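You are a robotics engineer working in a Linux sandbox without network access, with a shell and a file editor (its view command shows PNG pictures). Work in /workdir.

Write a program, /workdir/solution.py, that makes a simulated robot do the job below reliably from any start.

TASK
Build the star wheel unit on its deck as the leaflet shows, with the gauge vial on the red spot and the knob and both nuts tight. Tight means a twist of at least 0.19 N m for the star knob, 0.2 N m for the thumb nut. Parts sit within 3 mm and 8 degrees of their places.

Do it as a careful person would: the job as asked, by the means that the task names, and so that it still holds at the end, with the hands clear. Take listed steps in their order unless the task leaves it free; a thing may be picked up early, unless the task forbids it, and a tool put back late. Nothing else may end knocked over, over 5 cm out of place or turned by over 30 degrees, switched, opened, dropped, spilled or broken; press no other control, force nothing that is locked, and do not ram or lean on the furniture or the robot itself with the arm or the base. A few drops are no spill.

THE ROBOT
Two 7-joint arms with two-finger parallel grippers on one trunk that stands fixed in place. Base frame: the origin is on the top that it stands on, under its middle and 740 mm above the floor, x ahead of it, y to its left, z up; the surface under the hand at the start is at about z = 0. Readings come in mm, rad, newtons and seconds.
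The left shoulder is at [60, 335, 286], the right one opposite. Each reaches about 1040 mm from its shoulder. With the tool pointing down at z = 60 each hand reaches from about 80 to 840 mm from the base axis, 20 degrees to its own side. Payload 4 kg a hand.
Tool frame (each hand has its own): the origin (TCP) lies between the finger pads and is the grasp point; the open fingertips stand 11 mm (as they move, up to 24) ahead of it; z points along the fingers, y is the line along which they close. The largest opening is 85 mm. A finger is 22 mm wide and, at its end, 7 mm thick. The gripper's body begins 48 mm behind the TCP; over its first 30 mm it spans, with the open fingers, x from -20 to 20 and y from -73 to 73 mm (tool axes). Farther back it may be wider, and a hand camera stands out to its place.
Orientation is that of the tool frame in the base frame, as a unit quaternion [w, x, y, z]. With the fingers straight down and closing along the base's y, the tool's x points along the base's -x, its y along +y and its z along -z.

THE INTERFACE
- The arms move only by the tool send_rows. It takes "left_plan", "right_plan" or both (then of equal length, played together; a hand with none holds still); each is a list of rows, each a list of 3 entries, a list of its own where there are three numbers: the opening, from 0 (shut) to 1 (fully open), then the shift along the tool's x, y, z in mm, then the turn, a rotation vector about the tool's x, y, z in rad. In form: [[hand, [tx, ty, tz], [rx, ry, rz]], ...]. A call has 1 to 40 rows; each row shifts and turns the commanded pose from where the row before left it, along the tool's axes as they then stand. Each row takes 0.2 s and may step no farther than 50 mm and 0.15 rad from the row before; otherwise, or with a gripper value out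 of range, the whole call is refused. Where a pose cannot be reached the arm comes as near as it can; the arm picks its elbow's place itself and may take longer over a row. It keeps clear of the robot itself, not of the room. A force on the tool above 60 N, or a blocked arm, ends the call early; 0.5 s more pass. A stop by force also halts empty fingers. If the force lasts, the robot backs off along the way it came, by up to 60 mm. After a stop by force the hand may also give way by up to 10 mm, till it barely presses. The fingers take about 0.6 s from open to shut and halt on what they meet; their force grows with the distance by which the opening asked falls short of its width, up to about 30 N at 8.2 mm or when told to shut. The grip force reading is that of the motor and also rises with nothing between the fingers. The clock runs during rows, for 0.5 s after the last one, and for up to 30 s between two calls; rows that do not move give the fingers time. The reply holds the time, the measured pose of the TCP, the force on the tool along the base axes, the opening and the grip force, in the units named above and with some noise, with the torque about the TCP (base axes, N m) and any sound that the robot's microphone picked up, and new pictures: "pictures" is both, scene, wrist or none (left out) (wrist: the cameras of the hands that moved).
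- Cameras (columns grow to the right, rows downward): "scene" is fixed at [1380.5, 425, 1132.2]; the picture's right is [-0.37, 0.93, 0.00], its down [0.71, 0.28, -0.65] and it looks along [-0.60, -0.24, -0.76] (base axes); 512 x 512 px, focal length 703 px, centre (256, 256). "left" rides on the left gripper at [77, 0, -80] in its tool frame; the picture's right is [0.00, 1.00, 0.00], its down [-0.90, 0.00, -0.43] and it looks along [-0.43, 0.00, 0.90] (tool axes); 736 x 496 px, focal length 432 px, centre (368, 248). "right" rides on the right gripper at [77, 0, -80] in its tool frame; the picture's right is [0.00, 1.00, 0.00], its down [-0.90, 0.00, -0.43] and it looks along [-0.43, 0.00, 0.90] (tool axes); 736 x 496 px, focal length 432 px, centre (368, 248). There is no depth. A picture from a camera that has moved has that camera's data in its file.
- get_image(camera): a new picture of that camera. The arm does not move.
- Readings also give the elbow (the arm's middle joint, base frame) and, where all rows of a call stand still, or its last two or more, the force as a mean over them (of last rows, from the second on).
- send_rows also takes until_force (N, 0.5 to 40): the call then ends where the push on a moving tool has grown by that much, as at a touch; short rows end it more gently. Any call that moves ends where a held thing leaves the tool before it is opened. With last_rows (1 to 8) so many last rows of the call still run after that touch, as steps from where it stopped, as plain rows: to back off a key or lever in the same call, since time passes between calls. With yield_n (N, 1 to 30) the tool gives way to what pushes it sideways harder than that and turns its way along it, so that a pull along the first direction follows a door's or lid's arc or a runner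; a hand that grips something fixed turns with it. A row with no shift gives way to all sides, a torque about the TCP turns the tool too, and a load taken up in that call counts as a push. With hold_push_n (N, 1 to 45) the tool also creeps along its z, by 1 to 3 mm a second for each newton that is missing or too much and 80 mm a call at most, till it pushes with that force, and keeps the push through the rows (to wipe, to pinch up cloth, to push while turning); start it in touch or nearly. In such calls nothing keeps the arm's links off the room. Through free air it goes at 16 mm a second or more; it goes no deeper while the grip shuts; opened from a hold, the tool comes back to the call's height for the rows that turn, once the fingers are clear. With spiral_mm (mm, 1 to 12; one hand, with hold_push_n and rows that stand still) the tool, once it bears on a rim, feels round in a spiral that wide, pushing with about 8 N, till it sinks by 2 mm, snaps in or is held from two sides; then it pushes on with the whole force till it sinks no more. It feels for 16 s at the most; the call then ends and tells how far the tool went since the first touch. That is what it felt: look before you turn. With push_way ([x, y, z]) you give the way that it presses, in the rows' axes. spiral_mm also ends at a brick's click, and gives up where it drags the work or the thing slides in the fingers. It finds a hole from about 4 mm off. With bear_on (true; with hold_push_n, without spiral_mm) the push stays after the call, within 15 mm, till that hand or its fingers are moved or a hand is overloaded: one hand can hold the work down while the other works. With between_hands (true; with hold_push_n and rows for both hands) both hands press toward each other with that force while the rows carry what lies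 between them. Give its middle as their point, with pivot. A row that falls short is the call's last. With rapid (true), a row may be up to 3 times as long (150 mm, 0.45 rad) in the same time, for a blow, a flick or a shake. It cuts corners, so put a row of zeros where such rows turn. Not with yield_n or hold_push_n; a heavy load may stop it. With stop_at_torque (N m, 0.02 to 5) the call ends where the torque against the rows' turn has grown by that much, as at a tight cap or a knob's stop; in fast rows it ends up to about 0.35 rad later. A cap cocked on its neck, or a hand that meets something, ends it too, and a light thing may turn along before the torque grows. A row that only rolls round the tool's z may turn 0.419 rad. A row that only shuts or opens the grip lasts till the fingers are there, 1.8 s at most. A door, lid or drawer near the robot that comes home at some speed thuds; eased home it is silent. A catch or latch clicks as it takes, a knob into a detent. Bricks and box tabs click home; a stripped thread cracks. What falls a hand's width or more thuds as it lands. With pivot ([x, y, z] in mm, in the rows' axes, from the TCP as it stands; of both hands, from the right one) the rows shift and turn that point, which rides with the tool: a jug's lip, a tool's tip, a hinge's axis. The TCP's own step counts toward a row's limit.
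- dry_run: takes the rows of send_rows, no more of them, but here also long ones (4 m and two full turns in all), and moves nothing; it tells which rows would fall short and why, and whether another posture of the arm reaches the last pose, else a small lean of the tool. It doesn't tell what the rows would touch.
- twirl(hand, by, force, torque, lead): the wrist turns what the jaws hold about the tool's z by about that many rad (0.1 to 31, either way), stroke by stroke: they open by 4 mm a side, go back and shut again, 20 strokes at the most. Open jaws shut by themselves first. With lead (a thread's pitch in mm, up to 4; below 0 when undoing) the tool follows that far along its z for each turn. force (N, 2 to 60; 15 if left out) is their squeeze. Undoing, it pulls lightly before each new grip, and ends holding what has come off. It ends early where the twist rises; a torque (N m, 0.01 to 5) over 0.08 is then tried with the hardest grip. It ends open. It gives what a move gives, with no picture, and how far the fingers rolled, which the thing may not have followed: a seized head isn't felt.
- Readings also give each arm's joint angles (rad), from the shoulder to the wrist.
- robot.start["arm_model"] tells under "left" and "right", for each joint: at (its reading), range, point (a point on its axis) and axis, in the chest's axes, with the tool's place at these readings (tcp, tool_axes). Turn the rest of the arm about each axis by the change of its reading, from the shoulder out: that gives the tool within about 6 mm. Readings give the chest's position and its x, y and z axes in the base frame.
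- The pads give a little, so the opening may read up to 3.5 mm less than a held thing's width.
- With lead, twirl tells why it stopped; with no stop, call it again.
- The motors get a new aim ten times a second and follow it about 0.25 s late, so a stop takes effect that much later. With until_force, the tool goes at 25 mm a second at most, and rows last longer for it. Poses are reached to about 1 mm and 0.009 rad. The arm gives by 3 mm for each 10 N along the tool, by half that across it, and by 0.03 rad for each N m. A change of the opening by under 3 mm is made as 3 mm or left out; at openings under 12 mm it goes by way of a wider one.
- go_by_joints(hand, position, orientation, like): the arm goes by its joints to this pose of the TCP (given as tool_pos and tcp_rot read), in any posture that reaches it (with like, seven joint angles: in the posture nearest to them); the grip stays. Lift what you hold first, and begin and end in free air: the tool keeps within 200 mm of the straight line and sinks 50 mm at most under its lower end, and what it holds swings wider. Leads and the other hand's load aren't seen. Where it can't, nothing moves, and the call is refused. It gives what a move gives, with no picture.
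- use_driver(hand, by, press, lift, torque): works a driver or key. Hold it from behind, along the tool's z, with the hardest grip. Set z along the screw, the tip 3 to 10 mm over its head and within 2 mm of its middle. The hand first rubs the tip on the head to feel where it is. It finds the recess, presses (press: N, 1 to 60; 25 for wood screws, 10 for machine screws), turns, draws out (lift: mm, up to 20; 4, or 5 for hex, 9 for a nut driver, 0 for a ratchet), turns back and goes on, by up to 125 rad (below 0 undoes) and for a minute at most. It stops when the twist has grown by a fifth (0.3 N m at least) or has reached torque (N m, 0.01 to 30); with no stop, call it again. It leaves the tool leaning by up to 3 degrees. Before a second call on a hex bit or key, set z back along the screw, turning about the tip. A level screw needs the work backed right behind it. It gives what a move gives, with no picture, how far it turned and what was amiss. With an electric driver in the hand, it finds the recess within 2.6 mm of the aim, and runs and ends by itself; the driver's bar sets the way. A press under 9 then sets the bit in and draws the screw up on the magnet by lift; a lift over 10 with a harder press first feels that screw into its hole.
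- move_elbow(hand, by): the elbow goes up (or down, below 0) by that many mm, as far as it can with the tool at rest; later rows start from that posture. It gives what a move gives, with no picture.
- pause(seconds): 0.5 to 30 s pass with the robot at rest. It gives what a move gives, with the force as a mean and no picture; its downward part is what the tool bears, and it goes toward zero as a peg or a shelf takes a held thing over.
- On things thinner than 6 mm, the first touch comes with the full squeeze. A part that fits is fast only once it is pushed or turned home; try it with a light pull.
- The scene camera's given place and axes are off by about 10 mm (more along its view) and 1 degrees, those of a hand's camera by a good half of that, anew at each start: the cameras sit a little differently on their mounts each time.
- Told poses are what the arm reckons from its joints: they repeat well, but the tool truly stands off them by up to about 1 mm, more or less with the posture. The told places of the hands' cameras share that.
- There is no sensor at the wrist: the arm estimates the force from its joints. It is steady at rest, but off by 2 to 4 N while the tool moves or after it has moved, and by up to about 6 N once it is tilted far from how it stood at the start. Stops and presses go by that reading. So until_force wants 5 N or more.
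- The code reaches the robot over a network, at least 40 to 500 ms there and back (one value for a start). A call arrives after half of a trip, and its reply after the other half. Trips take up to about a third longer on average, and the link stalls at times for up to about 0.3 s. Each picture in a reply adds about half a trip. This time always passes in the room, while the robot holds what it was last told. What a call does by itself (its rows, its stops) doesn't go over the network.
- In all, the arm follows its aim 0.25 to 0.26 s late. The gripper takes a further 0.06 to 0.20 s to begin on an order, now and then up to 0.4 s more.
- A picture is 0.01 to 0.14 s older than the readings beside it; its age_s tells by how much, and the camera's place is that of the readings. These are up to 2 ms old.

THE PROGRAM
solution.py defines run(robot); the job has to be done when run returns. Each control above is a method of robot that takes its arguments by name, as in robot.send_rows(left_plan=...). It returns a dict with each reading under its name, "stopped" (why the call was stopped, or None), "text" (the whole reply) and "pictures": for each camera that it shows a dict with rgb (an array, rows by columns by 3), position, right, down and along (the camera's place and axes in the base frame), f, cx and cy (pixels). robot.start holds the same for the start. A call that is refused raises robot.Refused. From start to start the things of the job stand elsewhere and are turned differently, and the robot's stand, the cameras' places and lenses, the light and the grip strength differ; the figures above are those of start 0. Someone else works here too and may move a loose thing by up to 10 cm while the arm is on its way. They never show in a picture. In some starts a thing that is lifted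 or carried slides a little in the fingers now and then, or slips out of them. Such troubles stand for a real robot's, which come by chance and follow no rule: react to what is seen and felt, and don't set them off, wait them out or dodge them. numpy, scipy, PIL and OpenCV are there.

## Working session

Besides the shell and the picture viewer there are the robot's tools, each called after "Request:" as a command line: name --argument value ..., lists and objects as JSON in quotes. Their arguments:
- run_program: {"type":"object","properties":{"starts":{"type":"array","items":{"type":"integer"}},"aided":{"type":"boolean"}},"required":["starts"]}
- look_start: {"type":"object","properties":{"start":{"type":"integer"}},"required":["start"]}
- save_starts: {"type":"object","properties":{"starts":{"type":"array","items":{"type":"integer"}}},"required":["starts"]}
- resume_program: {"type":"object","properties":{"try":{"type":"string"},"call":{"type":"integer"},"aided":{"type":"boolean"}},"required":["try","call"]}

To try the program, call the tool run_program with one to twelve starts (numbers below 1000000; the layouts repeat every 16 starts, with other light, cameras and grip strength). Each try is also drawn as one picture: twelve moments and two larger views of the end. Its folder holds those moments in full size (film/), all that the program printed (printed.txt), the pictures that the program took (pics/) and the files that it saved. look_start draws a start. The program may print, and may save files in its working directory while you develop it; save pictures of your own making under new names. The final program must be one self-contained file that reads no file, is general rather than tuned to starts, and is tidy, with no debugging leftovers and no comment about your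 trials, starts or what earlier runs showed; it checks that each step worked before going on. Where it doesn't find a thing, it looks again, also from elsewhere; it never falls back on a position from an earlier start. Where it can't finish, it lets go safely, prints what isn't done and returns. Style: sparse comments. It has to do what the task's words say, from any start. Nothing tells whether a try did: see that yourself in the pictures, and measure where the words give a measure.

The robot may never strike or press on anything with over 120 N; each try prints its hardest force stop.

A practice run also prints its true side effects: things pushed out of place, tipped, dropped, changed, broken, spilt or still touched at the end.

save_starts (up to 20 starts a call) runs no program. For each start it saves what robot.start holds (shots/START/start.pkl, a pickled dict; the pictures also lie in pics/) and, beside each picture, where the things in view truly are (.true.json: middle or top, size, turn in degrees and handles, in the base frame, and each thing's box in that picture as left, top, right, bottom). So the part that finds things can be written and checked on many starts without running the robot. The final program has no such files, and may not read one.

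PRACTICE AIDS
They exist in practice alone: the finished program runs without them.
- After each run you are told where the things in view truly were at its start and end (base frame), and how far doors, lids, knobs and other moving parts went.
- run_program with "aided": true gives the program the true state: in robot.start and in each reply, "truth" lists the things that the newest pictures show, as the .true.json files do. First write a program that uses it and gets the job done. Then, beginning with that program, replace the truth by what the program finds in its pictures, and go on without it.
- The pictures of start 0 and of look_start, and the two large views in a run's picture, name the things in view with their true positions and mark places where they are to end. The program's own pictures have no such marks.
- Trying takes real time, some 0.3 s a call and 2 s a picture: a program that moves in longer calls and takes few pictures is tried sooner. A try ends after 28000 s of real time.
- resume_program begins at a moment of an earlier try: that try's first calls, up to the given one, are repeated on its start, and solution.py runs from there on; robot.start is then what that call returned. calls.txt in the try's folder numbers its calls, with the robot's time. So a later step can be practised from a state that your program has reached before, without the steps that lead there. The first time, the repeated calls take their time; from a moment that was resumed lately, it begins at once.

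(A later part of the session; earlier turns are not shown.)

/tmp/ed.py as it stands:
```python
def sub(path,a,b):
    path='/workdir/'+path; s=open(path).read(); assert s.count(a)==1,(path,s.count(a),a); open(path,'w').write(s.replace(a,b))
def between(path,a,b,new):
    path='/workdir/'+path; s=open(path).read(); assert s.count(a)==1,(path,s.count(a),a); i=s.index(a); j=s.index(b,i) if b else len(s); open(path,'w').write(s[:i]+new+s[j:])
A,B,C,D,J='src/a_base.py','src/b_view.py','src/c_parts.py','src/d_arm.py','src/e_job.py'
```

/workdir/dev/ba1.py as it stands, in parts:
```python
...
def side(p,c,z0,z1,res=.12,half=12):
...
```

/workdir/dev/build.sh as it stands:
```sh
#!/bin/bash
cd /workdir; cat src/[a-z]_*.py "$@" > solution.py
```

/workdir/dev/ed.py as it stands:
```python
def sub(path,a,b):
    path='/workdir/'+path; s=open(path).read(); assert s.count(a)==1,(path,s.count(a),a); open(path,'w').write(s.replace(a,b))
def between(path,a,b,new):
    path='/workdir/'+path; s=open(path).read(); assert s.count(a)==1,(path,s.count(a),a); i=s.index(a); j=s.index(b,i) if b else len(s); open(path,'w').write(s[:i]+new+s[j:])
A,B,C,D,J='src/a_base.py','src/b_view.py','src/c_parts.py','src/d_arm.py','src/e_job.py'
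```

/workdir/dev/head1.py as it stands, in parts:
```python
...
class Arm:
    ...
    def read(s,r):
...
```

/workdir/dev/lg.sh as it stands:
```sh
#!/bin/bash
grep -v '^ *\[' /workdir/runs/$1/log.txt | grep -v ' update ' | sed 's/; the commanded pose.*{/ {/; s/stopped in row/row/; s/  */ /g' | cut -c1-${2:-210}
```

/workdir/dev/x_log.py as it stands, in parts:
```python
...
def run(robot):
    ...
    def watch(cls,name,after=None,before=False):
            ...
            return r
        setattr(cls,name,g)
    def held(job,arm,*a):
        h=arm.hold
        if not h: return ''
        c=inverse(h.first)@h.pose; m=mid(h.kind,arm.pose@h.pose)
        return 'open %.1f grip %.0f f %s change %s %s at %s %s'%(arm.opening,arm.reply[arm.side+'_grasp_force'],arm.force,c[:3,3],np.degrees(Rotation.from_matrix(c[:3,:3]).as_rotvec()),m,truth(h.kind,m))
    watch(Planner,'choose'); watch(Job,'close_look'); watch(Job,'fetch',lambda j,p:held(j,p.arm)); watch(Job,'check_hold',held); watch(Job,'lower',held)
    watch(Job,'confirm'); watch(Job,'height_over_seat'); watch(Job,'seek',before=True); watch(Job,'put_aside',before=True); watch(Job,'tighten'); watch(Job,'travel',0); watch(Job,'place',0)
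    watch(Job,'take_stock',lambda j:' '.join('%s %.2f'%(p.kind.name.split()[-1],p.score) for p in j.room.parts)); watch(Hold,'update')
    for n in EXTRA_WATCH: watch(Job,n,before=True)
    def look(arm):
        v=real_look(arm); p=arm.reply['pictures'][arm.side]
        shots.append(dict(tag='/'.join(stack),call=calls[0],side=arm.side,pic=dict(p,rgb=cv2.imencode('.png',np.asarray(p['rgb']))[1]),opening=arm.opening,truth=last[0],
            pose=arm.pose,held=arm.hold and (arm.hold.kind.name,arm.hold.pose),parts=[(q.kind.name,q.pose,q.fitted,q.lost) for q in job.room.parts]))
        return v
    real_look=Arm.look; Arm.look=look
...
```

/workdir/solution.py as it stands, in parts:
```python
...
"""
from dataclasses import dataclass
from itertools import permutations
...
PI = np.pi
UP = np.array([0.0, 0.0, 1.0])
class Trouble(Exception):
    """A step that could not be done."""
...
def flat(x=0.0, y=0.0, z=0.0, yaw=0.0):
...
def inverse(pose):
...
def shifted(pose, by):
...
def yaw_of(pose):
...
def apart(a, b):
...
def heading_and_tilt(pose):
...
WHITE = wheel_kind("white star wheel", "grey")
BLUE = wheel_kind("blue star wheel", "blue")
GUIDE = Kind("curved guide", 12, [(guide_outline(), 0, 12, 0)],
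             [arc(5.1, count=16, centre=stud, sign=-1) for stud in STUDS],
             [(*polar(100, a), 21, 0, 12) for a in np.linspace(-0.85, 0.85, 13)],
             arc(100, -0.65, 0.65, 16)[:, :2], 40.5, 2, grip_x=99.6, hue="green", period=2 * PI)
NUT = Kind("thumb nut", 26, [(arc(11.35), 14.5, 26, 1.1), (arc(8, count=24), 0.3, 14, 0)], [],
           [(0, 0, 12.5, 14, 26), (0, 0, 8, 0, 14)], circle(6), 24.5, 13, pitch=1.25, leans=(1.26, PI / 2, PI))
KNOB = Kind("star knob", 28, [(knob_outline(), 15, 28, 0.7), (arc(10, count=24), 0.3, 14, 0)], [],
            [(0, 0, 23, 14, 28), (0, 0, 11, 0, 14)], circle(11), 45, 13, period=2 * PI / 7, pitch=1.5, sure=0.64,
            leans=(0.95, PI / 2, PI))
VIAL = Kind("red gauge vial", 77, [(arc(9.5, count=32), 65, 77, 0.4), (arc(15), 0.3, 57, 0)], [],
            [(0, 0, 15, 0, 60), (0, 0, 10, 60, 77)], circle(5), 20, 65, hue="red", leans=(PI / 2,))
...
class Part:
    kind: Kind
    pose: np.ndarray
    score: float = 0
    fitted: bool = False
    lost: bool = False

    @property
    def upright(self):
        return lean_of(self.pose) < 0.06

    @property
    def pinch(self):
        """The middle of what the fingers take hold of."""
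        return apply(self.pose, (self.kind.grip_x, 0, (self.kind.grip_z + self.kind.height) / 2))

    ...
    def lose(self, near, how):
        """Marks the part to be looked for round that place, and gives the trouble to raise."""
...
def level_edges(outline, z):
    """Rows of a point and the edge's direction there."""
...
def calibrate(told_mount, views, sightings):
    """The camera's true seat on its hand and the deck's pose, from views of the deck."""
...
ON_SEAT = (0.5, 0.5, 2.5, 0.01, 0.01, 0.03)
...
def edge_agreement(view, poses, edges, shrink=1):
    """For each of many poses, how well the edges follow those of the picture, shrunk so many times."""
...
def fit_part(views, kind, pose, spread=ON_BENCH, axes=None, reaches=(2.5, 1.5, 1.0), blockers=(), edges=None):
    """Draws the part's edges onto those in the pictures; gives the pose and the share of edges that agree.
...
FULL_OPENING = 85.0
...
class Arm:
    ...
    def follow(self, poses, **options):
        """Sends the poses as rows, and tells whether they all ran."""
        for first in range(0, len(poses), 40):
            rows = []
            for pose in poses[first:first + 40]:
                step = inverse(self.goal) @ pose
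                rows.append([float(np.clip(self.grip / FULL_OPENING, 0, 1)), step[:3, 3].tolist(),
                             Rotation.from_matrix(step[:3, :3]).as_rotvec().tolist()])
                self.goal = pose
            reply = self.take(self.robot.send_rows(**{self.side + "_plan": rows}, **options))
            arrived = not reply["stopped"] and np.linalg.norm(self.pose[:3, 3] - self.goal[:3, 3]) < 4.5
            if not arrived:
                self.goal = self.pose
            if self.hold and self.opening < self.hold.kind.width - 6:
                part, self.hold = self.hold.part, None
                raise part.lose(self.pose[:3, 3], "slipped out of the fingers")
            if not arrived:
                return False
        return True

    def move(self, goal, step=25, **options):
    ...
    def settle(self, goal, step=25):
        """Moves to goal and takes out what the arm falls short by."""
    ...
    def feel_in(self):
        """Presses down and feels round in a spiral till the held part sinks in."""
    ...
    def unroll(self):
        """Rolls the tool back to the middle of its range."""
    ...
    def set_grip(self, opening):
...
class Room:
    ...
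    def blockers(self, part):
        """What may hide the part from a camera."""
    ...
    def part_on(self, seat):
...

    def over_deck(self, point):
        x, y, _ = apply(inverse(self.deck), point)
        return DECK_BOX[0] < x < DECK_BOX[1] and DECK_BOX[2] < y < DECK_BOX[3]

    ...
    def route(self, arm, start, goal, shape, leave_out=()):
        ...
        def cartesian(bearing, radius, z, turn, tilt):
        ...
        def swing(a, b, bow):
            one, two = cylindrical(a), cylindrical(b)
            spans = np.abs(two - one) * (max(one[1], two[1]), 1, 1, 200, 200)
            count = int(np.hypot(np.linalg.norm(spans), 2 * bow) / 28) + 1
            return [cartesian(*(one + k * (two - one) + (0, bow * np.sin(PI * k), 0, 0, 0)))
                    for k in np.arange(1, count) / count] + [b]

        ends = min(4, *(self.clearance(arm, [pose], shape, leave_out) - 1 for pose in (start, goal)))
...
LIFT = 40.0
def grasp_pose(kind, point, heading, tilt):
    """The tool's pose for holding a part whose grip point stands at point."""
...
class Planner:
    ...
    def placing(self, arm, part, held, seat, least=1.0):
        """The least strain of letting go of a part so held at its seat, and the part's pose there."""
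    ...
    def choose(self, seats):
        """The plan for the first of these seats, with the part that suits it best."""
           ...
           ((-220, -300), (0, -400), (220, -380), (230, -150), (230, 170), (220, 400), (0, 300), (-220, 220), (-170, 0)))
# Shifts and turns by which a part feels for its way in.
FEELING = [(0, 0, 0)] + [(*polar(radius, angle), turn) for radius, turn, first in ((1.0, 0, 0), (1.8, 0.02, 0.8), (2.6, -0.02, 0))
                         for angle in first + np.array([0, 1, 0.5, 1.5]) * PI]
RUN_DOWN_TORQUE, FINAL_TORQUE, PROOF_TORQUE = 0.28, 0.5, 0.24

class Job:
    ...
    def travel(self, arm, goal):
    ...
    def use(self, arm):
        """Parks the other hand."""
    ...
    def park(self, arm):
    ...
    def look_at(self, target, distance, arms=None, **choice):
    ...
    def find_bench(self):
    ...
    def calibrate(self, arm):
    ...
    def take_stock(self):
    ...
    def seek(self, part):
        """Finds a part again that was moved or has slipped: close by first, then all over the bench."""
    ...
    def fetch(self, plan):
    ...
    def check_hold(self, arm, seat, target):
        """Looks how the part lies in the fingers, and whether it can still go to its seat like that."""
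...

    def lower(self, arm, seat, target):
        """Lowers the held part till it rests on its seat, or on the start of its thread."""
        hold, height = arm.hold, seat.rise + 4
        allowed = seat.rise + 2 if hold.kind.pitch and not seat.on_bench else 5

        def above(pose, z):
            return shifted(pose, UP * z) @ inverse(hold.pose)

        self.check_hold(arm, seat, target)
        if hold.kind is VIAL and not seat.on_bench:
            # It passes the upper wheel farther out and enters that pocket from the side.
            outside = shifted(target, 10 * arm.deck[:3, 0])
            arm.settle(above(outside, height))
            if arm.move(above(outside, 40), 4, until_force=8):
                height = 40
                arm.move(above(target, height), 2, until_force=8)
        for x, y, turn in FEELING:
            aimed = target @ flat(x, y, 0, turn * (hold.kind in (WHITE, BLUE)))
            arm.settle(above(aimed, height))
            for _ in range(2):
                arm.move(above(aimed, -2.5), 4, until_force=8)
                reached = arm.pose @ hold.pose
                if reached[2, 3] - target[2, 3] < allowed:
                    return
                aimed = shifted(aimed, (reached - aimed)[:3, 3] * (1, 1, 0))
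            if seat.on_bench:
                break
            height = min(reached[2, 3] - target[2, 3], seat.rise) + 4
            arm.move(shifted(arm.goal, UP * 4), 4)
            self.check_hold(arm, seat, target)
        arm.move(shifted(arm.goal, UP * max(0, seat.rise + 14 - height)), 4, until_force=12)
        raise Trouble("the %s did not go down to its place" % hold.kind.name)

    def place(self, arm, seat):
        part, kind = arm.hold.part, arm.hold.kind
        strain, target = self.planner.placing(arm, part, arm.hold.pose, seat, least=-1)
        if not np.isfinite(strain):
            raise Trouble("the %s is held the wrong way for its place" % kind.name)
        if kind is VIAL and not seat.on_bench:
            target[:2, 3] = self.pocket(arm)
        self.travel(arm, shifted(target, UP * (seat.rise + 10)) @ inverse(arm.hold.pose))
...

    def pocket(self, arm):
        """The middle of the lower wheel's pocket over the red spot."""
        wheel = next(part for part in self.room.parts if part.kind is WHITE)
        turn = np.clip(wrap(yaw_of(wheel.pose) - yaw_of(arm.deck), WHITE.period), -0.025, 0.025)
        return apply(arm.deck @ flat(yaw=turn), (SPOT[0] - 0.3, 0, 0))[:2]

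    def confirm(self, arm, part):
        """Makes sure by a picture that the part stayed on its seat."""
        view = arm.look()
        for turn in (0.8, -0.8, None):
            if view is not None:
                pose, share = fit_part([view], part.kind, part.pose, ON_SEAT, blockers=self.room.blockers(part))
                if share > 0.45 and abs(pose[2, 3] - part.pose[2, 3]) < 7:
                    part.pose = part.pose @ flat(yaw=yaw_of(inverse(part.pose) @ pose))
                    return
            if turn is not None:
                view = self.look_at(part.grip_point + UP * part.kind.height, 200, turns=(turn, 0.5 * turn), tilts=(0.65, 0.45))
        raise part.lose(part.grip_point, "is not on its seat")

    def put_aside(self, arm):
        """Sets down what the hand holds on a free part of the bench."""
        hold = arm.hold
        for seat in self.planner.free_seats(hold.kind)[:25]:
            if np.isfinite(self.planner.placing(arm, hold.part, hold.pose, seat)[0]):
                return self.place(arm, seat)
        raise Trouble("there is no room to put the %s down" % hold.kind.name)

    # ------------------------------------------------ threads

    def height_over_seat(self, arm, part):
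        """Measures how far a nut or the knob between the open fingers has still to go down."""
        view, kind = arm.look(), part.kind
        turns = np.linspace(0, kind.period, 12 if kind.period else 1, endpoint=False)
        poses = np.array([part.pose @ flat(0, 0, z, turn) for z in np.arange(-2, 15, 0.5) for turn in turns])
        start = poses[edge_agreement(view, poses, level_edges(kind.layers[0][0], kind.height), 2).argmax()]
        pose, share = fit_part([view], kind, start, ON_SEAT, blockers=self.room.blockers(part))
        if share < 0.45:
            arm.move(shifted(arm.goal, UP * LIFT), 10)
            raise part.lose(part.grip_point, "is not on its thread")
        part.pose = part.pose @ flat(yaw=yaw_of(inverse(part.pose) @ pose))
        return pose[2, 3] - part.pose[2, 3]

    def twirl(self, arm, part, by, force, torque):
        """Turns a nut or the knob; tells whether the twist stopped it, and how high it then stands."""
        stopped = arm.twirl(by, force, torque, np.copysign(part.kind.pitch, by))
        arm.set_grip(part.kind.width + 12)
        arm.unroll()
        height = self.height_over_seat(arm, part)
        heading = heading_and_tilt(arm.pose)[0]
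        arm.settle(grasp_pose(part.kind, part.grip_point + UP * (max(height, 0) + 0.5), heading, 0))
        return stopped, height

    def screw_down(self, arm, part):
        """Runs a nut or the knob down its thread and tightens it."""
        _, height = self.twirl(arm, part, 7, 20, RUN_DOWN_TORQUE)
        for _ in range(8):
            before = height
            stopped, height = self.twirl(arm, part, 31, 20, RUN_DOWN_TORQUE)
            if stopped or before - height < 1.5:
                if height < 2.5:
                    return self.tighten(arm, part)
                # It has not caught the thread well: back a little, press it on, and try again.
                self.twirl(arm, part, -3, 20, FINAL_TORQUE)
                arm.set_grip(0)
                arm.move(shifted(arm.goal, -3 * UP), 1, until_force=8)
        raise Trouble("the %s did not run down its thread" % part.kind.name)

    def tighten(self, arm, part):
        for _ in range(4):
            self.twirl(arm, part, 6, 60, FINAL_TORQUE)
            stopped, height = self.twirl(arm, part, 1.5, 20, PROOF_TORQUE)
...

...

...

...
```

Request:
resume_program --try "025_start65" --call 199 --aided true

```text
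start 65: the program ran to its end; ended at 395 s after 6 calls; force stops 0; side effects: star knob is still touched; picture: runs/026_start65/film.png
truly, at the start (base frame, mm): bronze collar middle [510.0, 202.0, 5.0], turned -87.0 degrees; white star wheel middle [804.0, 127.0, 11.0], turned 154.0 degrees; black spacer middle [283.0, 251.0, 7.0], turned -42.0 degrees; blue star wheel middle [835.0, -46.0, 11.0], turned 174.0 degrees; curved guide middle [237.0, -125.0, 6.0], turned -173.0 degrees; red gauge vial middle [656.0, 199.0, 39.0], turned 145.0 degrees; clamp disc middle [532.0, -132.0, 5.0], turned 71.0 degrees; steel sleeve middle [560.0, 184.0, 11.0], turned 75.0 degrees; steel sleeve middle [259.0, -220.0, 11.0], turned 34.0 degrees; star knob middle [305.0, 19.0, 14.0], turned 54.0 degrees; thumb nut middle [405.0, -37.0, 13.0], turned -44.0 degrees; thumb nut middle [177.0, -18.0, 13.0], turned 76.0 degrees; leaflet middle [610.0, -290.0, 133.0], turned 179.0 degrees
truly, at the end (base frame, mm): bronze collar middle [510.0, 202.0, 5.0], turned -87.0 degrees; white star wheel middle [804.0, 127.0, 11.0], turned 154.0 degrees; black spacer middle [283.0, 251.0, 7.0], turned -42.0 degrees; blue star wheel middle [835.0, -46.0, 11.0], turned 174.0 degrees; curved guide middle [237.0, -125.0, 6.0], turned -173.0 degrees; red gauge vial middle [656.0, 199.0, 39.0], turned 145.0 degrees; clamp disc middle [532.0, -132.0, 5.0], turned 71.0 degrees; steel sleeve middle [560.0, 184.0, 11.0], turned 75.0 degrees; steel sleeve middle [259.0, -220.0, 11.0], turned 34.0 degrees; star knob middle [550.0, 0.0, 114.0], turned 84.0 degrees; thumb nut middle [405.0, -37.0, 13.0], turned -44.0 degrees; thumb nut middle [177.0, -18.0, 13.0], turned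 76.0 degrees; leaflet middle [610.0, -290.0, 133.0], turned 179.0 degrees
start [549.9  -2.8 135.9] goal [549.9  -2.8 135.9] [0.68 0.17 1.1 ] None
spiral [549.4   0.8 134.8] goal [549.9  -2.8 135.9] [1.48 0.8  7.  ] None
time_s: 389.5
left_tool_pos: [549.4, 0.8, 134.8]
left_tcp_rot: [-0.002, 0.968, -0.248, 0.018]
left_ft_force: [3.5, -0.4, 8.8]
left_mean force: [1.48, 0.8, 7.0]
left_wrist_torque: [0.09, -0.28, 0.03]
left_opening: 45.6
left_grasp_force: 27.8
left_joint angles: [0.787, 0.801, 0.372, 1.253, -0.283, 1.1
pause [549.4   0.8 134.8] goal [549.9  -2.8 135.9] [ 3.7  -0.45  8.77] None
yield [549.4   0.7 134.7] goal [549.9  -2.8 135.9] [ 3.85 -0.59  8.74] None
still [549.4   0.7 134.7] goal [549.4   0.7 134.7] [ 3.94 -0.69  8.73] None
up [549.4   0.7 134.8] goal [549.4   0.7 134.8] [ 7.6 -2.6 -0.2] None
time 394.8 calls 205 real 21
```

```bash
cd /workdir; cat > /tmp/e1.py <<'EOF'
exec(open('/workdir/dev/ed.py').read())
between(J,"# Shifts and turns by which a part feels","RUN_DOWN_TORQUE, FINAL","")
between(J,"    def lower(self, arm, seat, target):","    def pocket(self, arm):",'''    def lower(self, arm, seat, target):
        """Lowers the held part till it rests on its seat, or on the start of its thread."""
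        hold, kind, start = arm.hold, arm.hold.kind, seat.rise + 4
        allowed = 8 if seat.on_bench else {NUT: seat.rise - 2.5, KNOB: seat.rise + 2}.get(kind, 5)

        def above(pose, z):
            return shifted(pose, UP * z) @ inverse(hold.pose)

        def height():
            return (arm.pose @ hold.pose)[2, 3] - target[2, 3]

        self.check_hold(arm, seat, target)
        if kind is VIAL and not seat.on_bench:
            # It passes the upper wheel farther out and enters that pocket from the side.
            outside = shifted(target, 10 * arm.deck[:3, 0])
            arm.settle(above(outside, start))
            if arm.move(above(outside, 40), 4, until_force=8):
                start = 40
                arm.move(above(target, start), 2, until_force=8)
        for turn in (0, 0.02, -0.02, 0.045, -0.045):
            turn *= {WHITE: 1, BLUE: 1, GUIDE: 0.5}.get(kind, 0)
            aimed = target @ flat(kind.grip_x, yaw=turn) @ flat(-kind.grip_x)
            arm.settle(above(aimed, start))
            arm.move(above(aimed, -2.5), 4, until_force=8)
            if height() > allowed and not seat.on_bench:
                arm.feel_in()
            if height() < allowed:
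                return
            if seat.on_bench:
                break
            start = min(height(), seat.rise) + 4
            arm.move(shifted(arm.goal, UP * 6), 3)
            self.check_hold(arm, seat, target)
        arm.move(shifted(arm.goal, UP * max(0, seat.rise + 14 - height())), 4, until_force=12)
        raise Trouble("the %s did not go down to its place" % kind.name)

    def place(self, arm, seat):
        part, kind = arm.hold.part, arm.hold.kind
        strain, target = self.planner.placing(arm, part, arm.hold.pose, seat, least=-1)
        if not np.isfinite(strain):
            raise Trouble("the %s is held the wrong way for its place" % kind.name)
        if kind is VIAL and not seat.on_bench:
            target[:2, 3] = self.pocket(arm)
        try:
            self.travel(arm, shifted(target, UP * (seat.rise + 10)) @ inverse(arm.hold.pose))
            self.lower(arm, seat, target)
        except Trouble:
            if not part.lost or seat.on_bench or apart(part.pose, target) > 10:
                raise
            # It slipped out right over its seat, and may have dropped onto it.
            part.pose, part.fitted, part.lost = target, True, False
            arm.move(shifted(arm.goal, UP * LIFT), 10)
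            return self.confirm(arm, part)
        arm.move(arm.pose)
        arm.hold = None
        part.pose, part.fitted = target, not seat.on_bench
        if kind.pitch and part.fitted:
            return self.screw_down(arm, part)
        arm.set_grip(kind.width + (16 if seat.on_bench else 7))
        arm.move(shifted(arm.goal, UP * (seat.rise + 25)), 10)
        if part.fitted:
            self.confirm(arm, part)

''')
between(J,"    def confirm(self, arm, part):","    def put_aside(self, arm):",'''    def on_seat(self, view, part):
        """How high over its seat the picture shows a fitted part; None if it is not there."""
        kind = part.kind
        turns = np.linspace(0, kind.period, 12, endpoint=False) if kind is KNOB else (0,)
        heights = np.arange(-2, 15, 0.5) if kind.pitch else (0,)
        poses = np.array([part.pose @ flat(0, 0, z, turn) for z in heights for turn in turns])
        start = poses[edge_agreement(view, poses, level_edges(kind.layers[0][0], kind.height), 2).argmax()]
        pose, share = fit_part([view], kind, start, ON_SEAT, blockers=self.room.blockers(part))
        if share < 0.45 or abs(pose[2, 3] - start[2, 3]) > 7:
            return None
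        part.pose = part.pose @ flat(yaw=yaw_of(inverse(part.pose) @ pose))
        return pose[2, 3] - part.pose[2, 3]

    def confirm(self, arm, part):
        """Makes sure by a picture that the part is on its seat."""
        view = arm.look()
        for turn in (0.8, -0.8, None):
            if view is not None and self.on_seat(view, part) is not None:
                return
            if turn is not None:
                view = self.look_at(part.grip_point + UP * part.kind.height, 200, turns=(turn, 0.5 * turn), tilts=(0.65, 0.45))
        raise part.lose(part.grip_point, "is not on its seat")

''')
between(J,"    # ------------------------------------------------ threads",None,'''    # ------------------------------------------------ threads

    def centre_on(self, arm, part):
        """Sets the open fingers round a nut or the knob, and gives how far that has still to go down."""
        height = self.on_seat(arm.look(), part)
        if height is None:
            arm.move(shifted(arm.goal, UP * LIFT), 10)
            raise part.lose(part.grip_point, "is not on its thread")
        heading = heading_and_tilt(arm.pose)[0]
        grasp = grasp_pose(part.kind, part.grip_point + UP * (max(height, 0) + 0.5), heading, 0)
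        if arm.pose[2, 3] > grasp[2, 3] + 10:
            arm.settle(shifted(grasp, UP * (arm.pose[2, 3] - grasp[2, 3])))
            if not arm.move(grasp, 5, until_force=8):
                arm.move(shifted(arm.goal, UP * LIFT), 10)
                raise Trouble("the fingers did not get round the %s" % part.kind.name)
        arm.settle(grasp)
        return height

    def twirl(self, arm, part, by, force, torque):
        """Turns a nut or the knob; tells whether the twist stopped it, and how high it then stands."""
        stopped = arm.twirl(by, force, torque, np.copysign(part.kind.pitch, by))
        arm.set_grip(part.kind.width + 12)
        arm.unroll()
        return stopped, self.centre_on(arm, part)

    def run_down(self, arm, part):
        """Turns a nut or the knob down its thread, and tells whether it got to the end."""
        _, height = self.twirl(arm, part, 7, 20, RUN_DOWN_TORQUE)
        for _ in range(8):
            before = height
            stopped, height = self.twirl(arm, part, 31, 20, RUN_DOWN_TORQUE)
            if stopped or before - height < 1.5:
                if height < 2.5:
                    return True
                # It has not caught the thread well: back a little, press it on, and try again.
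                self.twirl(arm, part, -3, 20, FINAL_TORQUE)
                arm.set_grip(0)
                arm.move(shifted(arm.goal, -3 * UP), 1, until_force=8)
        return False

    def screw_down(self, arm, part, height=np.inf):
        """Runs the nut or knob between the fingers down, tightens it, proves that with a new grip, and leaves it."""
        part.tight = False
        if height < 2.5 or self.run_down(arm, part):
            for _ in range(4):
                self.twirl(arm, part, 6, 60, FINAL_TORQUE)
                stopped, height = self.twirl(arm, part, 1.5, 20, PROOF_TORQUE)
                part.tight = stopped and height < 2.5
                if part.tight:
                    break
        arm.set_grip(part.kind.width + 12)
        arm.move(shifted(arm.goal, UP * 35), 10)
        if not part.tight:
            raise Trouble("the %s did not get tight" % part.kind.name)

    def tighten(self, seat):
        """Goes back to a nut or the knob on its thread and screws it down."""
        part = self.room.part_on(seat)
        held = inverse(grasp_pose(part.kind, np.zeros(3), 0, 0))
        strain, target, arm = min(((*self.planner.placing(arm, part, held, seat, least=-1), arm) for arm in self.arms),
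                                  key=lambda option: option[0] - (option[2] is self.active))
        if not np.isfinite(strain):
            raise Trouble("no hand can reach the %s" % part.kind.name)
        self.use(arm)
        arm.grip = part.kind.width + 12
        self.travel(arm, shifted(target, UP * 40) @ inverse(held))
        self.screw_down(arm, part, self.centre_on(arm, part))

    # ------------------------------------------------ the whole

    def fill(self, seats):
        """Puts a part on the first of these seats, and tightens it if it has a thread; tries anew after a trouble."""
        seat = seats[0]
        for _ in range(12):
            if self.room.done(seat):
                return
            for part in self.room.parts:
                if part.lost:
                    self.seek(part)
            try:
                if self.active and self.active.hold:
                    self.put_aside(self.active)
                elif self.room.part_on(seat):
                    self.tighten(seat)
                else:
                    plan = self.planner.choose(seats)
                    self.fetch(plan)
                    self.place(plan.arm, plan.seat)
            except Trouble as trouble:
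                print("Trying again:", trouble)
        if not self.room.part_on(seat):
            raise Trouble("the %s could not be put in its place" % seat.kind.name)

    def build(self):
        self.find_bench()
        for arm in self.arms:
            self.calibrate(arm)
        self.take_stock()
        for seats in seats_in_order():
            for i in range(len(seats)):
                self.fill(seats[i:])
            if seats[0].kind is NUT:
                # The second nut may have eased the first.
                self.room.part_on(seats[0]).tight = False
                self.fill(seats[:1])
        self.use(None)

    def let_go(self):
        """Sets down what is held and takes the hand away."""
        arm = self.active
        if arm and arm.hold:
            with suppress(Trouble):
                self.put_aside(arm)
        if arm and arm.hold:
            arm.hold = None
            arm.move(shifted(arm.goal, -UP * arm.goal[2, 3]), 5, until_force=8)
        if arm:
            arm.set_grip(min(arm.opening + 12, FULL_OPENING))
            arm.move(shifted(arm.goal, UP * LIFT), 10, until_force=12)
            self.park(arm)


def run(robot):
    job = Job(robot)
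    try:
        job.build()
    except (Trouble, robot.Refused) as trouble:
        print("Stopped:", trouble)
        with suppress(Trouble, robot.Refused):
            job.let_go()
    left = [("tightening the " if job.room.part_on(seat) else "fitting the ") + seat.kind.name
            for seats in seats_in_order() for seat in seats if not job.room.done(seat)]
    print("Not done: " + ", ".join(left) if left else "The star wheel unit is built.")
''')
sub(A,"from dataclasses import","from contextlib import suppress\nfrom dataclasses import")
sub(A,"    lost: bool = False\n","    lost: bool = False\n    tight: bool = False\n")
sub(D,'''    def over_deck(self, point):''','''    def done(self, seat):
        part = self.part_on(seat)
        return part is not None and (part.tight or not part.kind.pitch)

    def over_deck(self, point):''')
sub(D,'''        for first in range(0, len(poses), 40):
            rows = []''','''        for first in range(0, len(poses), 40):
            rows = []''')
sub(D,'''            return [cartesian(*(one + k * (two - one) + (0, bow * np.sin(PI * k), 0, 0, 0)))
                    for k in np.arange(1, count) / count] + [b]
''','''            poses = [a] + [cartesian(*(one + k * (two - one) + (0, bow * np.sin(PI * k), 0, 0, 0)))
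                           for k in np.arange(1, count) / count] + [b]
            return [pose for pair in zip(poses, poses[1:]) for pose in between(*pair, 45, 0.145)]
''')
sub('dev/x_log.py',"watch(Job,'height_over_seat')","watch(Job,'centre_on')")
sub('dev/x_log.py',"watch(Job,'tighten')","watch(Job,'screw_down'); watch(Job,'tighten',before=True)")
EOF
python3 /tmp/e1.py && dev/build.sh dev/x_log.py && python3 -c "
import ast;ast.parse(open('solution.py').read())" && python3 dev/t_plan.py 0 2
```

```text
0 col:r0.5/1.7 whe:l0.7/1.6 spa:l0.0/0.4 whe:l0.5/1.4 sle:l0.3/0.5 sle:l0.0/0.1 gui:l0.0/0.2 nut:l0.0/1.0 nut:l0.0/0.0 via:l1.0/2.3 dis:l-0.3/1.1 kno:l0.0/0.2 7s
8 col:r0.5/1.8 whe:r0.3/0.7 spa:r0.0/0.5 whe:l0.0/0.1 sle:l0.0/0.1 sle:l0.0/0.4 gui:l0.0/1.6 nut:l0.0/0.0 nut:r0.0/0.0 via:l0.0/0.0 dis:l0.0/0.0 kno:r0.0/0.0 7s
```

Request:
run_program --starts '[73,77,66,67,68,72]' --aided true

```text
start 73: the program ran to its end; ended at 1656 s after 650 calls; force stops 0; side effects: none; picture: runs/027_start73/film.png
truly, at the start (base frame, mm): bronze collar middle [273.0, 125.0, 5.0], turned 132.0 degrees; white star wheel middle [706.0, 248.0, 11.0], turned -75.0 degrees; black spacer middle [373.0, 68.0, 7.0], turned -178.0 degrees; blue star wheel middle [842.0, -11.0, 11.0], turned 159.0 degrees; curved guide middle [311.0, -121.0, 6.0], turned 168.0 degrees; red gauge vial middle [979.0, -27.0, 39.0], turned -107.0 degrees; clamp disc middle [358.0, -19.0, 5.0], turned -109.0 degrees; steel sleeve middle [599.0, 216.0, 11.0], turned 12.0 degrees; steel sleeve middle [416.0, 16.0, 11.0], turned 131.0 degrees; star knob middle [268.0, 221.0, 14.0], turned 71.0 degrees; thumb nut middle [276.0, -218.0, 13.0], turned -157.0 degrees; thumb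 nut middle [523.0, -137.0, 13.0], turned -180.0 degrees; leaflet middle [621.0, -295.0, 133.0], turned -180.0 degrees
truly, at the end (base frame, mm): white star wheel middle [600.0, 0.0, 33.0], turned -90.0 degrees; blue star wheel middle [600.0, 0.0, 69.0], turned 180.0 degrees; curved guide middle [600.0, 82.0, 40.0], turned 180.0 degrees; red gauge vial middle [600.0, 64.0, 51.0], turned -11.0 degrees; clamp disc middle [600.0, 0.0, 85.0], turned -90.0 degrees; star knob middle [600.0, 0.0, 105.0], turned 166.0 degrees; thumb nut middle [528.0, 75.0, 59.0], turned -145.0 degrees; thumb nut middle [672.0, 75.0, 59.0], turned 172.0 degrees; leaflet middle [621.0, -295.0, 133.0], turned -180.0 degrees
Trying again: the red gauge vial can't be made out in the fingers
Trying again: the star knob is not where it was
time 1655.5 calls 650 real 1305

start 77: the program ran to its end; ended at 1637 s after 602 calls; force stops 0; side effects: none; picture: runs/027_start77/film.png
truly, at the start (base frame, mm): bronze collar middle [374.0, 38.0, 5.0], turned -163.0 degrees; white star wheel middle [757.0, 223.0, 11.0], turned 149.0 degrees; black spacer middle [521.0, 278.0, 7.0], turned -163.0 degrees; blue star wheel middle [854.0, 49.0, 11.0], turned -1.0 degrees; curved guide middle [241.0, -138.0, 6.0], turned 159.0 degrees; red gauge vial middle [879.0, -62.0, 39.0], turned 118.0 degrees; clamp disc middle [209.0, 76.0, 5.0], turned -69.0 degrees; steel sleeve middle [404.0, -49.0, 11.0], turned -12.0 degrees; steel sleeve middle [564.0, 176.0, 11.0], turned -18.0 degrees; star knob middle [298.0, 160.0, 14.0], turned -34.0 degrees; thumb nut middle [713.0, -153.0, 13.0], turned -164.0 degrees; thumb nut middle [582.0, -159.0, 13.0], turned 67.0 degrees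; leaflet middle [640.0, -314.0, 133.0], turned -179.0 degrees
truly, at the end (base frame, mm): white star wheel middle [600.0, 0.0, 33.0], turned 89.0 degrees; blue star wheel middle [600.0, 0.0, 69.0], turned -1.0 degrees; curved guide middle [600.0, 82.0, 40.0], turned 180.0 degrees; red gauge vial middle [602.0, 65.0, 51.0], turned 173.0 degrees; clamp disc middle [600.0, 0.0, 85.0], turned -109.0 degrees; star knob middle [600.0, 0.0, 105.0], turned -14.0 degrees; thumb nut middle [528.0, 75.0, 59.0], turned -159.0 degrees; thumb nut middle [672.0, 75.0, 59.0], turned 55.0 degrees; leaflet middle [640.0, -314.0, 133.0], turned -179.0 degrees
Trying again: the black spacer is not where it was
time 1636.9 calls 602 real 1323

start 66: the program ran to its end; ended at 1463 s after 607 calls; force stops 0; side effects: none; picture: runs/027_start66/film.png
truly, at the start (base frame, mm): bronze collar middle [346.0, 273.0, 5.0], turned 158.0 degrees; white star wheel middle [894.0, 132.0, 11.0], turned 168.0 degrees; black spacer middle [657.0, 160.0, 7.0], turned 56.0 degrees; blue star wheel middle [905.0, -93.0, 11.0], turned -30.0 degrees; curved guide middle [284.0, -197.0, 6.0], turned -98.0 degrees; red gauge vial middle [777.0, 127.0, 39.0], turned 112.0 degrees; clamp disc middle [513.0, -115.0, 5.0], turned -26.0 degrees; steel sleeve middle [231.0, -4.0, 11.0], turned 56.0 degrees; steel sleeve middle [328.0, 110.0, 11.0], turned -86.0 degrees; star knob middle [304.0, -33.0, 14.0], turned 112.0 degrees; thumb nut middle [489.0, 244.0, 13.0], turned -6.0 degrees; thumb nut middle [356.0, 29.0, 13.0], turned 108.0 degrees; leaflet middle [598.0, -302.0, 133.0], turned 177.0 degrees
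truly, at the end (base frame, mm): white star wheel middle [600.0, 0.0, 33.0], turned 180.0 degrees; blue star wheel middle [600.0, 0.0, 69.0], turned -90.0 degrees; curved guide middle [600.0, 82.0, 40.0], turned -180.0 degrees; red gauge vial middle [601.0, 64.0, 51.0], turned 97.0 degrees; clamp disc middle [599.0, 1.0, 85.0], turned -10.0 degrees; star knob middle [600.0, 0.0, 105.0], turned 139.0 degrees; thumb nut middle [528.0, 75.0, 59.0], turned -51.0 degrees; thumb nut middle [672.0, 75.0, 59.0], turned 114.0 degrees; leaflet middle [598.0, -302.0, 133.0], turned 177.0 degrees
Trying again: the clamp disc was missed
time 1463.1 calls 607 real 1198

start 67: the program ran to its end; ended at 1284 s after 708 calls; force stops 0; side effects: none; picture: runs/027_start67/film.png
truly, at the start (base frame, mm): bronze collar middle [418.0, 202.0, 5.0], turned -160.0 degrees; white star wheel middle [677.0, 222.0, 11.0], turned -179.0 degrees; black spacer middle [495.0, 187.0, 7.0], turned -74.0 degrees; blue star wheel middle [837.0, 34.0, 11.0], turned -123.0 degrees; curved guide middle [178.0, -41.0, 6.0], turned -16.0 degrees; red gauge vial middle [664.0, -31.0, 39.0], turned -27.0 degrees; clamp disc middle [273.0, -254.0, 5.0], turned 15.0 degrees; steel sleeve middle [326.0, -78.0, 11.0], turned -109.0 degrees; steel sleeve middle [340.0, 150.0, 11.0], turned 178.0 degrees; star knob middle [215.0, 145.0, 14.0], turned -9.0 degrees; thumb nut middle [524.0, -162.0, 13.0], turned -143.0 degrees; thumb nut middle [136.0, 58.0, 13.0], turned -54.0 degrees; leaflet middle [571.0, -294.0, 133.0], turned -180.0 degrees
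truly, at the end (base frame, mm): white star wheel middle [500.0, 0.0, 33.0], turned 180.0 degrees; blue star wheel middle [500.0, 0.0, 69.0], turned 180.0 degrees; curved guide middle [500.0, 82.0, 40.0], turned -180.0 degrees; red gauge vial middle [664.0, -31.0, 39.0], turned -27.0 degrees; clamp disc middle [273.0, -254.0, 5.0], turned 15.0 degrees; star knob middle [215.0, 145.0, 14.0], turned -9.0 degrees; thumb nut middle [473.0, -185.0, 13.0], turned 37.0 degrees; thumb nut middle [428.0, 75.0, 59.0], turned -78.0 degrees; leaflet middle [571.0, -294.0, 133.0], turned -180.0 degrees
Trying again: the bronze collar is not where it was
Trying again: the bronze collar slipped out of the fingers
Trying again: the white star wheel slipped out of the fingers
Trying again: the thumb nut slipped out of the fingers
Trying again: the thumb nut was missed
Trying again: the thumb nut was missed
Trying again: the thumb nut was missed
Trying again: the thumb nut was missed
Trying again: the thumb nut was missed
Trying again: the thumb nut was missed
Trying again: the thumb nut was missed
Trying again: the thumb nut was missed
Trying again: the thumb nut was missed
Trying again: the thumb nut was missed
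Trying again: the thumb nut was missed
Traceback (most recent call last):
  File "solution.py", line 1793, in run
    try: DEV_RUN(job)
         ~~~~~~~^^^^^
  File "solution.py", line 1799, in DEV_RUN
    def DEV_RUN(job): job.build()
                      ~~~~~~~~~^^
  File "solution.py", line 1688, in build
    self.fill(seats[i:])
    ~~~~~~~~~^^^^^^^^^^^
  File "solution.py", line 1679, in fill
    raise Trouble("the %s could not be put in its place" % seat.kind.name)
<run_path>.Trouble: the thumb nut could not be put in its place

time 1284.1 calls 708 real 959

start 68: the program ran to its end; ended at 1444 s after 553 calls; force stops 0; side effects: none; picture: runs/027_start68/film.png
truly, at the start (base frame, mm): bronze collar middle [381.0, 201.0, 5.0], turned -42.0 degrees; white star wheel middle [620.0, 290.0, 11.0], turned 88.0 degrees; black spacer middle [409.0, -123.0, 7.0], turned -19.0 degrees; blue star wheel middle [792.0, 6.0, 11.0], turned 148.0 degrees; curved guide middle [158.0, -111.0, 6.0], turned 63.0 degrees; red gauge vial middle [884.0, -138.0, 39.0], turned -5.0 degrees; clamp disc middle [488.0, 185.0, 5.0], turned -140.0 degrees; steel sleeve middle [274.0, -11.0, 11.0], turned -98.0 degrees; steel sleeve middle [406.0, -52.0, 11.0], turned 167.0 degrees; star knob middle [334.0, -39.0, 14.0], turned -135.0 degrees; thumb nut middle [318.0, 120.0, 13.0], turned 75.0 degrees; thumb nut middle [220.0, 86.0, 13.0], turned 100.0 degrees; leaflet middle [550.0, -289.0, 133.0], turned -180.0 degrees
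truly, at the end (base frame, mm): white star wheel middle [550.0, 0.0, 33.0], turned 89.0 degrees; blue star wheel middle [550.0, 0.0, 69.0], turned 90.0 degrees; curved guide middle [550.0, 82.0, 40.0], turned 180.0 degrees; red gauge vial middle [551.0, 65.0, 51.0], turned -95.0 degrees; clamp disc middle [549.0, 0.0, 85.0], turned -137.0 degrees; star knob middle [550.0, 0.0, 105.0], turned -117.0 degrees; thumb nut middle [478.0, 75.0, 59.0], turned 53.0 degrees; thumb nut middle [622.0, 75.0, 59.0], turned 98.0 degrees; leaflet middle [550.0, -289.0, 133.0], turned -180.0 degrees
time 1444.4 calls 553 real 1134

start 72: the program ran to its end; ended at 1648 s after 568 calls; force stops 0; side effects: none; picture: runs/027_start72/film.png
truly, at the start (base frame, mm): bronze collar middle [489.0, -21.0, 5.0], turned 163.0 degrees; white star wheel middle [215.0, 317.0, 11.0], turned 121.0 degrees; black spacer middle [370.0, -334.0, 7.0], turned -146.0 degrees; blue star wheel middle [412.0, 277.0, 11.0], turned 93.0 degrees; curved guide middle [236.0, -259.0, 6.0], turned 88.0 degrees; red gauge vial middle [404.0, 466.0, 39.0], turned 75.0 degrees; clamp disc middle [446.0, -138.0, 5.0], turned 4.0 degrees; steel sleeve middle [224.0, -120.0, 11.0], turned -179.0 degrees; steel sleeve middle [307.0, -139.0, 11.0], turned 16.0 degrees; star knob middle [450.0, -270.0, 14.0], turned -117.0 degrees; thumb nut middle [366.0, -188.0, 13.0], turned 116.0 degrees; thumb nut middle [572.0, -282.0, 13.0], turned -104.0 degrees; leaflet middle [639.0, 50.0, 133.0], turned -90.0 degrees
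truly, at the end (base frame, mm): white star wheel middle [350.0, 50.0, 33.0], turned 90.0 degrees; blue star wheel middle [350.0, 50.0, 69.0], turned 91.0 degrees; curved guide middle [268.0, 50.0, 40.0], turned -90.0 degrees; red gauge vial middle [286.0, 49.0, 51.0], turned 8.0 degrees; clamp disc middle [350.0, 50.0, 85.0], turned 9.0 degrees; steel sleeve middle [275.0, -22.0, 23.0], turned 146.0 degrees; steel sleeve middle [275.0, 122.0, 23.0], turned 34.0 degrees; star knob middle [350.0, 50.0, 105.0], turned -53.0 degrees; thumb nut middle [275.0, -22.0, 59.0], turned 90.0 degrees; thumb nut middle [275.0, 122.0, 59.0], turned -73.0 degrees
Trying again: the white star wheel is not where it was
time 1647.8 calls 568 real 1218
```

```bash
cd /workdir; dev/lg.sh 027_start67 200 | grep -n -B4 -A3 "slipped" | cut -c1-230 | head -60; dev/lg.sh 027_start67 200 | tail -32 | head -14
```

```text
9- 222.3 #106 close_look right bronze collar [467.87 282.88 4.89] 1 TRUE [468.0, 282.0, 5.0] yaw -161.0 tilt 0 -> 0.30 
10- 232.0 #115 fetch right bronze collar head 0.46 tilt 0.50 spare 16 cost 1.53 -> open 41.8 grip 28 f [ 1.2 0.8 -0.7] change [0. 0. 0.] [0. 0. 0.] at [467.63 282.66 44.77] TRUE [468.0, 282.0, 45.0] yaw 
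11- 233.6 #116 STOP send_rows row 5 (right hand): the held thing left the tool {}
12- 233.6 #116 SOUND ['heard: thud']
13: 233.6 #116 travel !! the bronze collar slipped out of the fingers
14: 233.6 #116 place !! the bronze collar slipped out of the fingers
15- 233.6 #116 seek: bronze collar [470.6 266.4 5. ] 0 TRUE [463.0, 294.0, 5.0] yaw -161.0 tilt 0
16- 248.0 #124 seek bronze collar [462.4 293.82 4.99] 0 TRUE [463.0, 294.0, 5.0] yaw -161.0 tilt 0 -> 
17- 248.0 #124 choose -> right bronze collar head 0.74 tilt 0.50 spare 16 cost 1.52 
--
24- 295.6 #155 choose -> left white star wheel head -0.44 tilt 0.00 spare 16 cost 0.01 
25- 312.0 #165 close_look left white star wheel [675.78 222.56 10.72] 2 TRUE [677.0, 222.0, 11.0] yaw -179.0 tilt 0 -> 0.27 
26- 315.9 #170 close_look left white star wheel [675.74 222.22 10.64] 2 TRUE [677.0, 222.0, 11.0] yaw -179.0 tilt 0 -> 0.35 
27- 327.8 #182 STOP send_rows row 4 (left hand): the held thing left the tool {}
28: 327.8 #182 fetch !! the white star wheel slipped out of the fingers
29- 327.8 #182 seek: white star wheel [675.3 222.5 11. ] 0 TRUE [677.0, 222.0, 11.0] yaw -177.0 tilt 0
30- 330.8 #184 seek white star wheel [676.2 223.15 10.99] 3 TRUE [677.0, 222.0, 11.0] yaw -177.0 tilt 0 -> 
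31- 330.8 #184 choose -> left white star wheel head -0.43 tilt 0.00 spare 16 cost 0.01 
--
91- 827.3 #412 choose -> left thumb nut head -0.81 tilt 0.00 spare 16 cost 0.00 
92- 832.4 #414 close_look left thumb nut [ 524.6 -161.29 12.85] -0 TRUE [524.0, -162.0, 13.0] yaw -143.0 tilt 0 -> 0.02 
93- 834.0 #416 close_look left thumb nut [ 524.58 -161.27 12.85] -0 TRUE [524.0, -162.0, 13.0] yaw -143.0 tilt 0 -> 0.03 
94- 843.8 #425 STOP send_rows row 4 (left hand): the held thing left the tool {}
95: 843.8 #425 fetch !! the thumb nut slipped out of the fingers
96- 843.8 #425 seek: thumb nut [ 524.6 -162. 13. ] 0 TRUE [473.0, -187.0, 16.0] yaw 41.0 tilt 166
97- 856.1 #431 seek thumb nut [ 475.92 -184.11 13. ] -0 TRUE [473.0, -186.0, 13.0] yaw 37.0 tilt 180 -> 
98- 856.1 #431 choose -> left thumb nut head 1.47 tilt 0.00 spare 16 cost 1.81 
1161.2 #630 seek: thumb nut [ 473.02 -175.22 13. ] 0 TRUE [472.0, -185.0, 13.0] yaw 37.0 tilt 180
1174.5 #636 seek thumb nut [ 471.5 -184.07 13. ] -0 TRUE [472.0, -185.0, 13.0] yaw 37.0 tilt 180 -> 
1174.5 #636 choose -> left thumb nut head 1.46 tilt 0.00 spare 16 cost 1.81 
1186.2 #640 close_look left thumb nut [ 472.98 -176.05 13. ] -0 TRUE [472.0, -185.0, 13.0] yaw 37.0 tilt 180 -> 8.16 
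1190.3 #645 close_look left thumb nut [ 472.85 -175.14 13. ] -0 TRUE [472.0, -185.0, 13.0] yaw 37.0 tilt 180 -> 0.92 
1202.6 #657 fetch !! the thumb nut was missed
1202.6 #657 seek: thumb nut [ 472.85 -175.14 13. ] 0 TRUE [472.0, -185.0, 13.0] yaw 37.0 tilt 180
1215.9 #663 seek thumb nut [ 471.78 -184.24 13. ] -0 TRUE [472.0, -185.0, 13.0] yaw 37.0 tilt 180 -> 
1215.9 #663 choose -> left thumb nut head 1.46 tilt 0.00 spare 16 cost 1.83 
1228.3 #667 close_look left thumb nut [ 473.13 -176.38 13.01] -0 TRUE [472.0, -185.0, 13.0] yaw 37.0 tilt 180 -> 7.98 
1232.2 #672 close_look left thumb nut [ 473.4 -175.85 13.01] -0 TRUE [472.0, -185.0, 13.0] yaw 37.0 tilt 180 -> 0.59 
1243.7 #683 fetch !! the thumb nut was missed
1243.7 #683 seek: thumb nut [ 473.4 -175.85 13. ] 0 TRUE [472.0, -185.0, 13.0] yaw 37.0 tilt 180
1257.7 #689 seek thumb nut [ 472.25 -184.2 13. ] -0 TRUE [472.0, -185.0, 13.0] yaw 37.0 tilt 180 -> 
```

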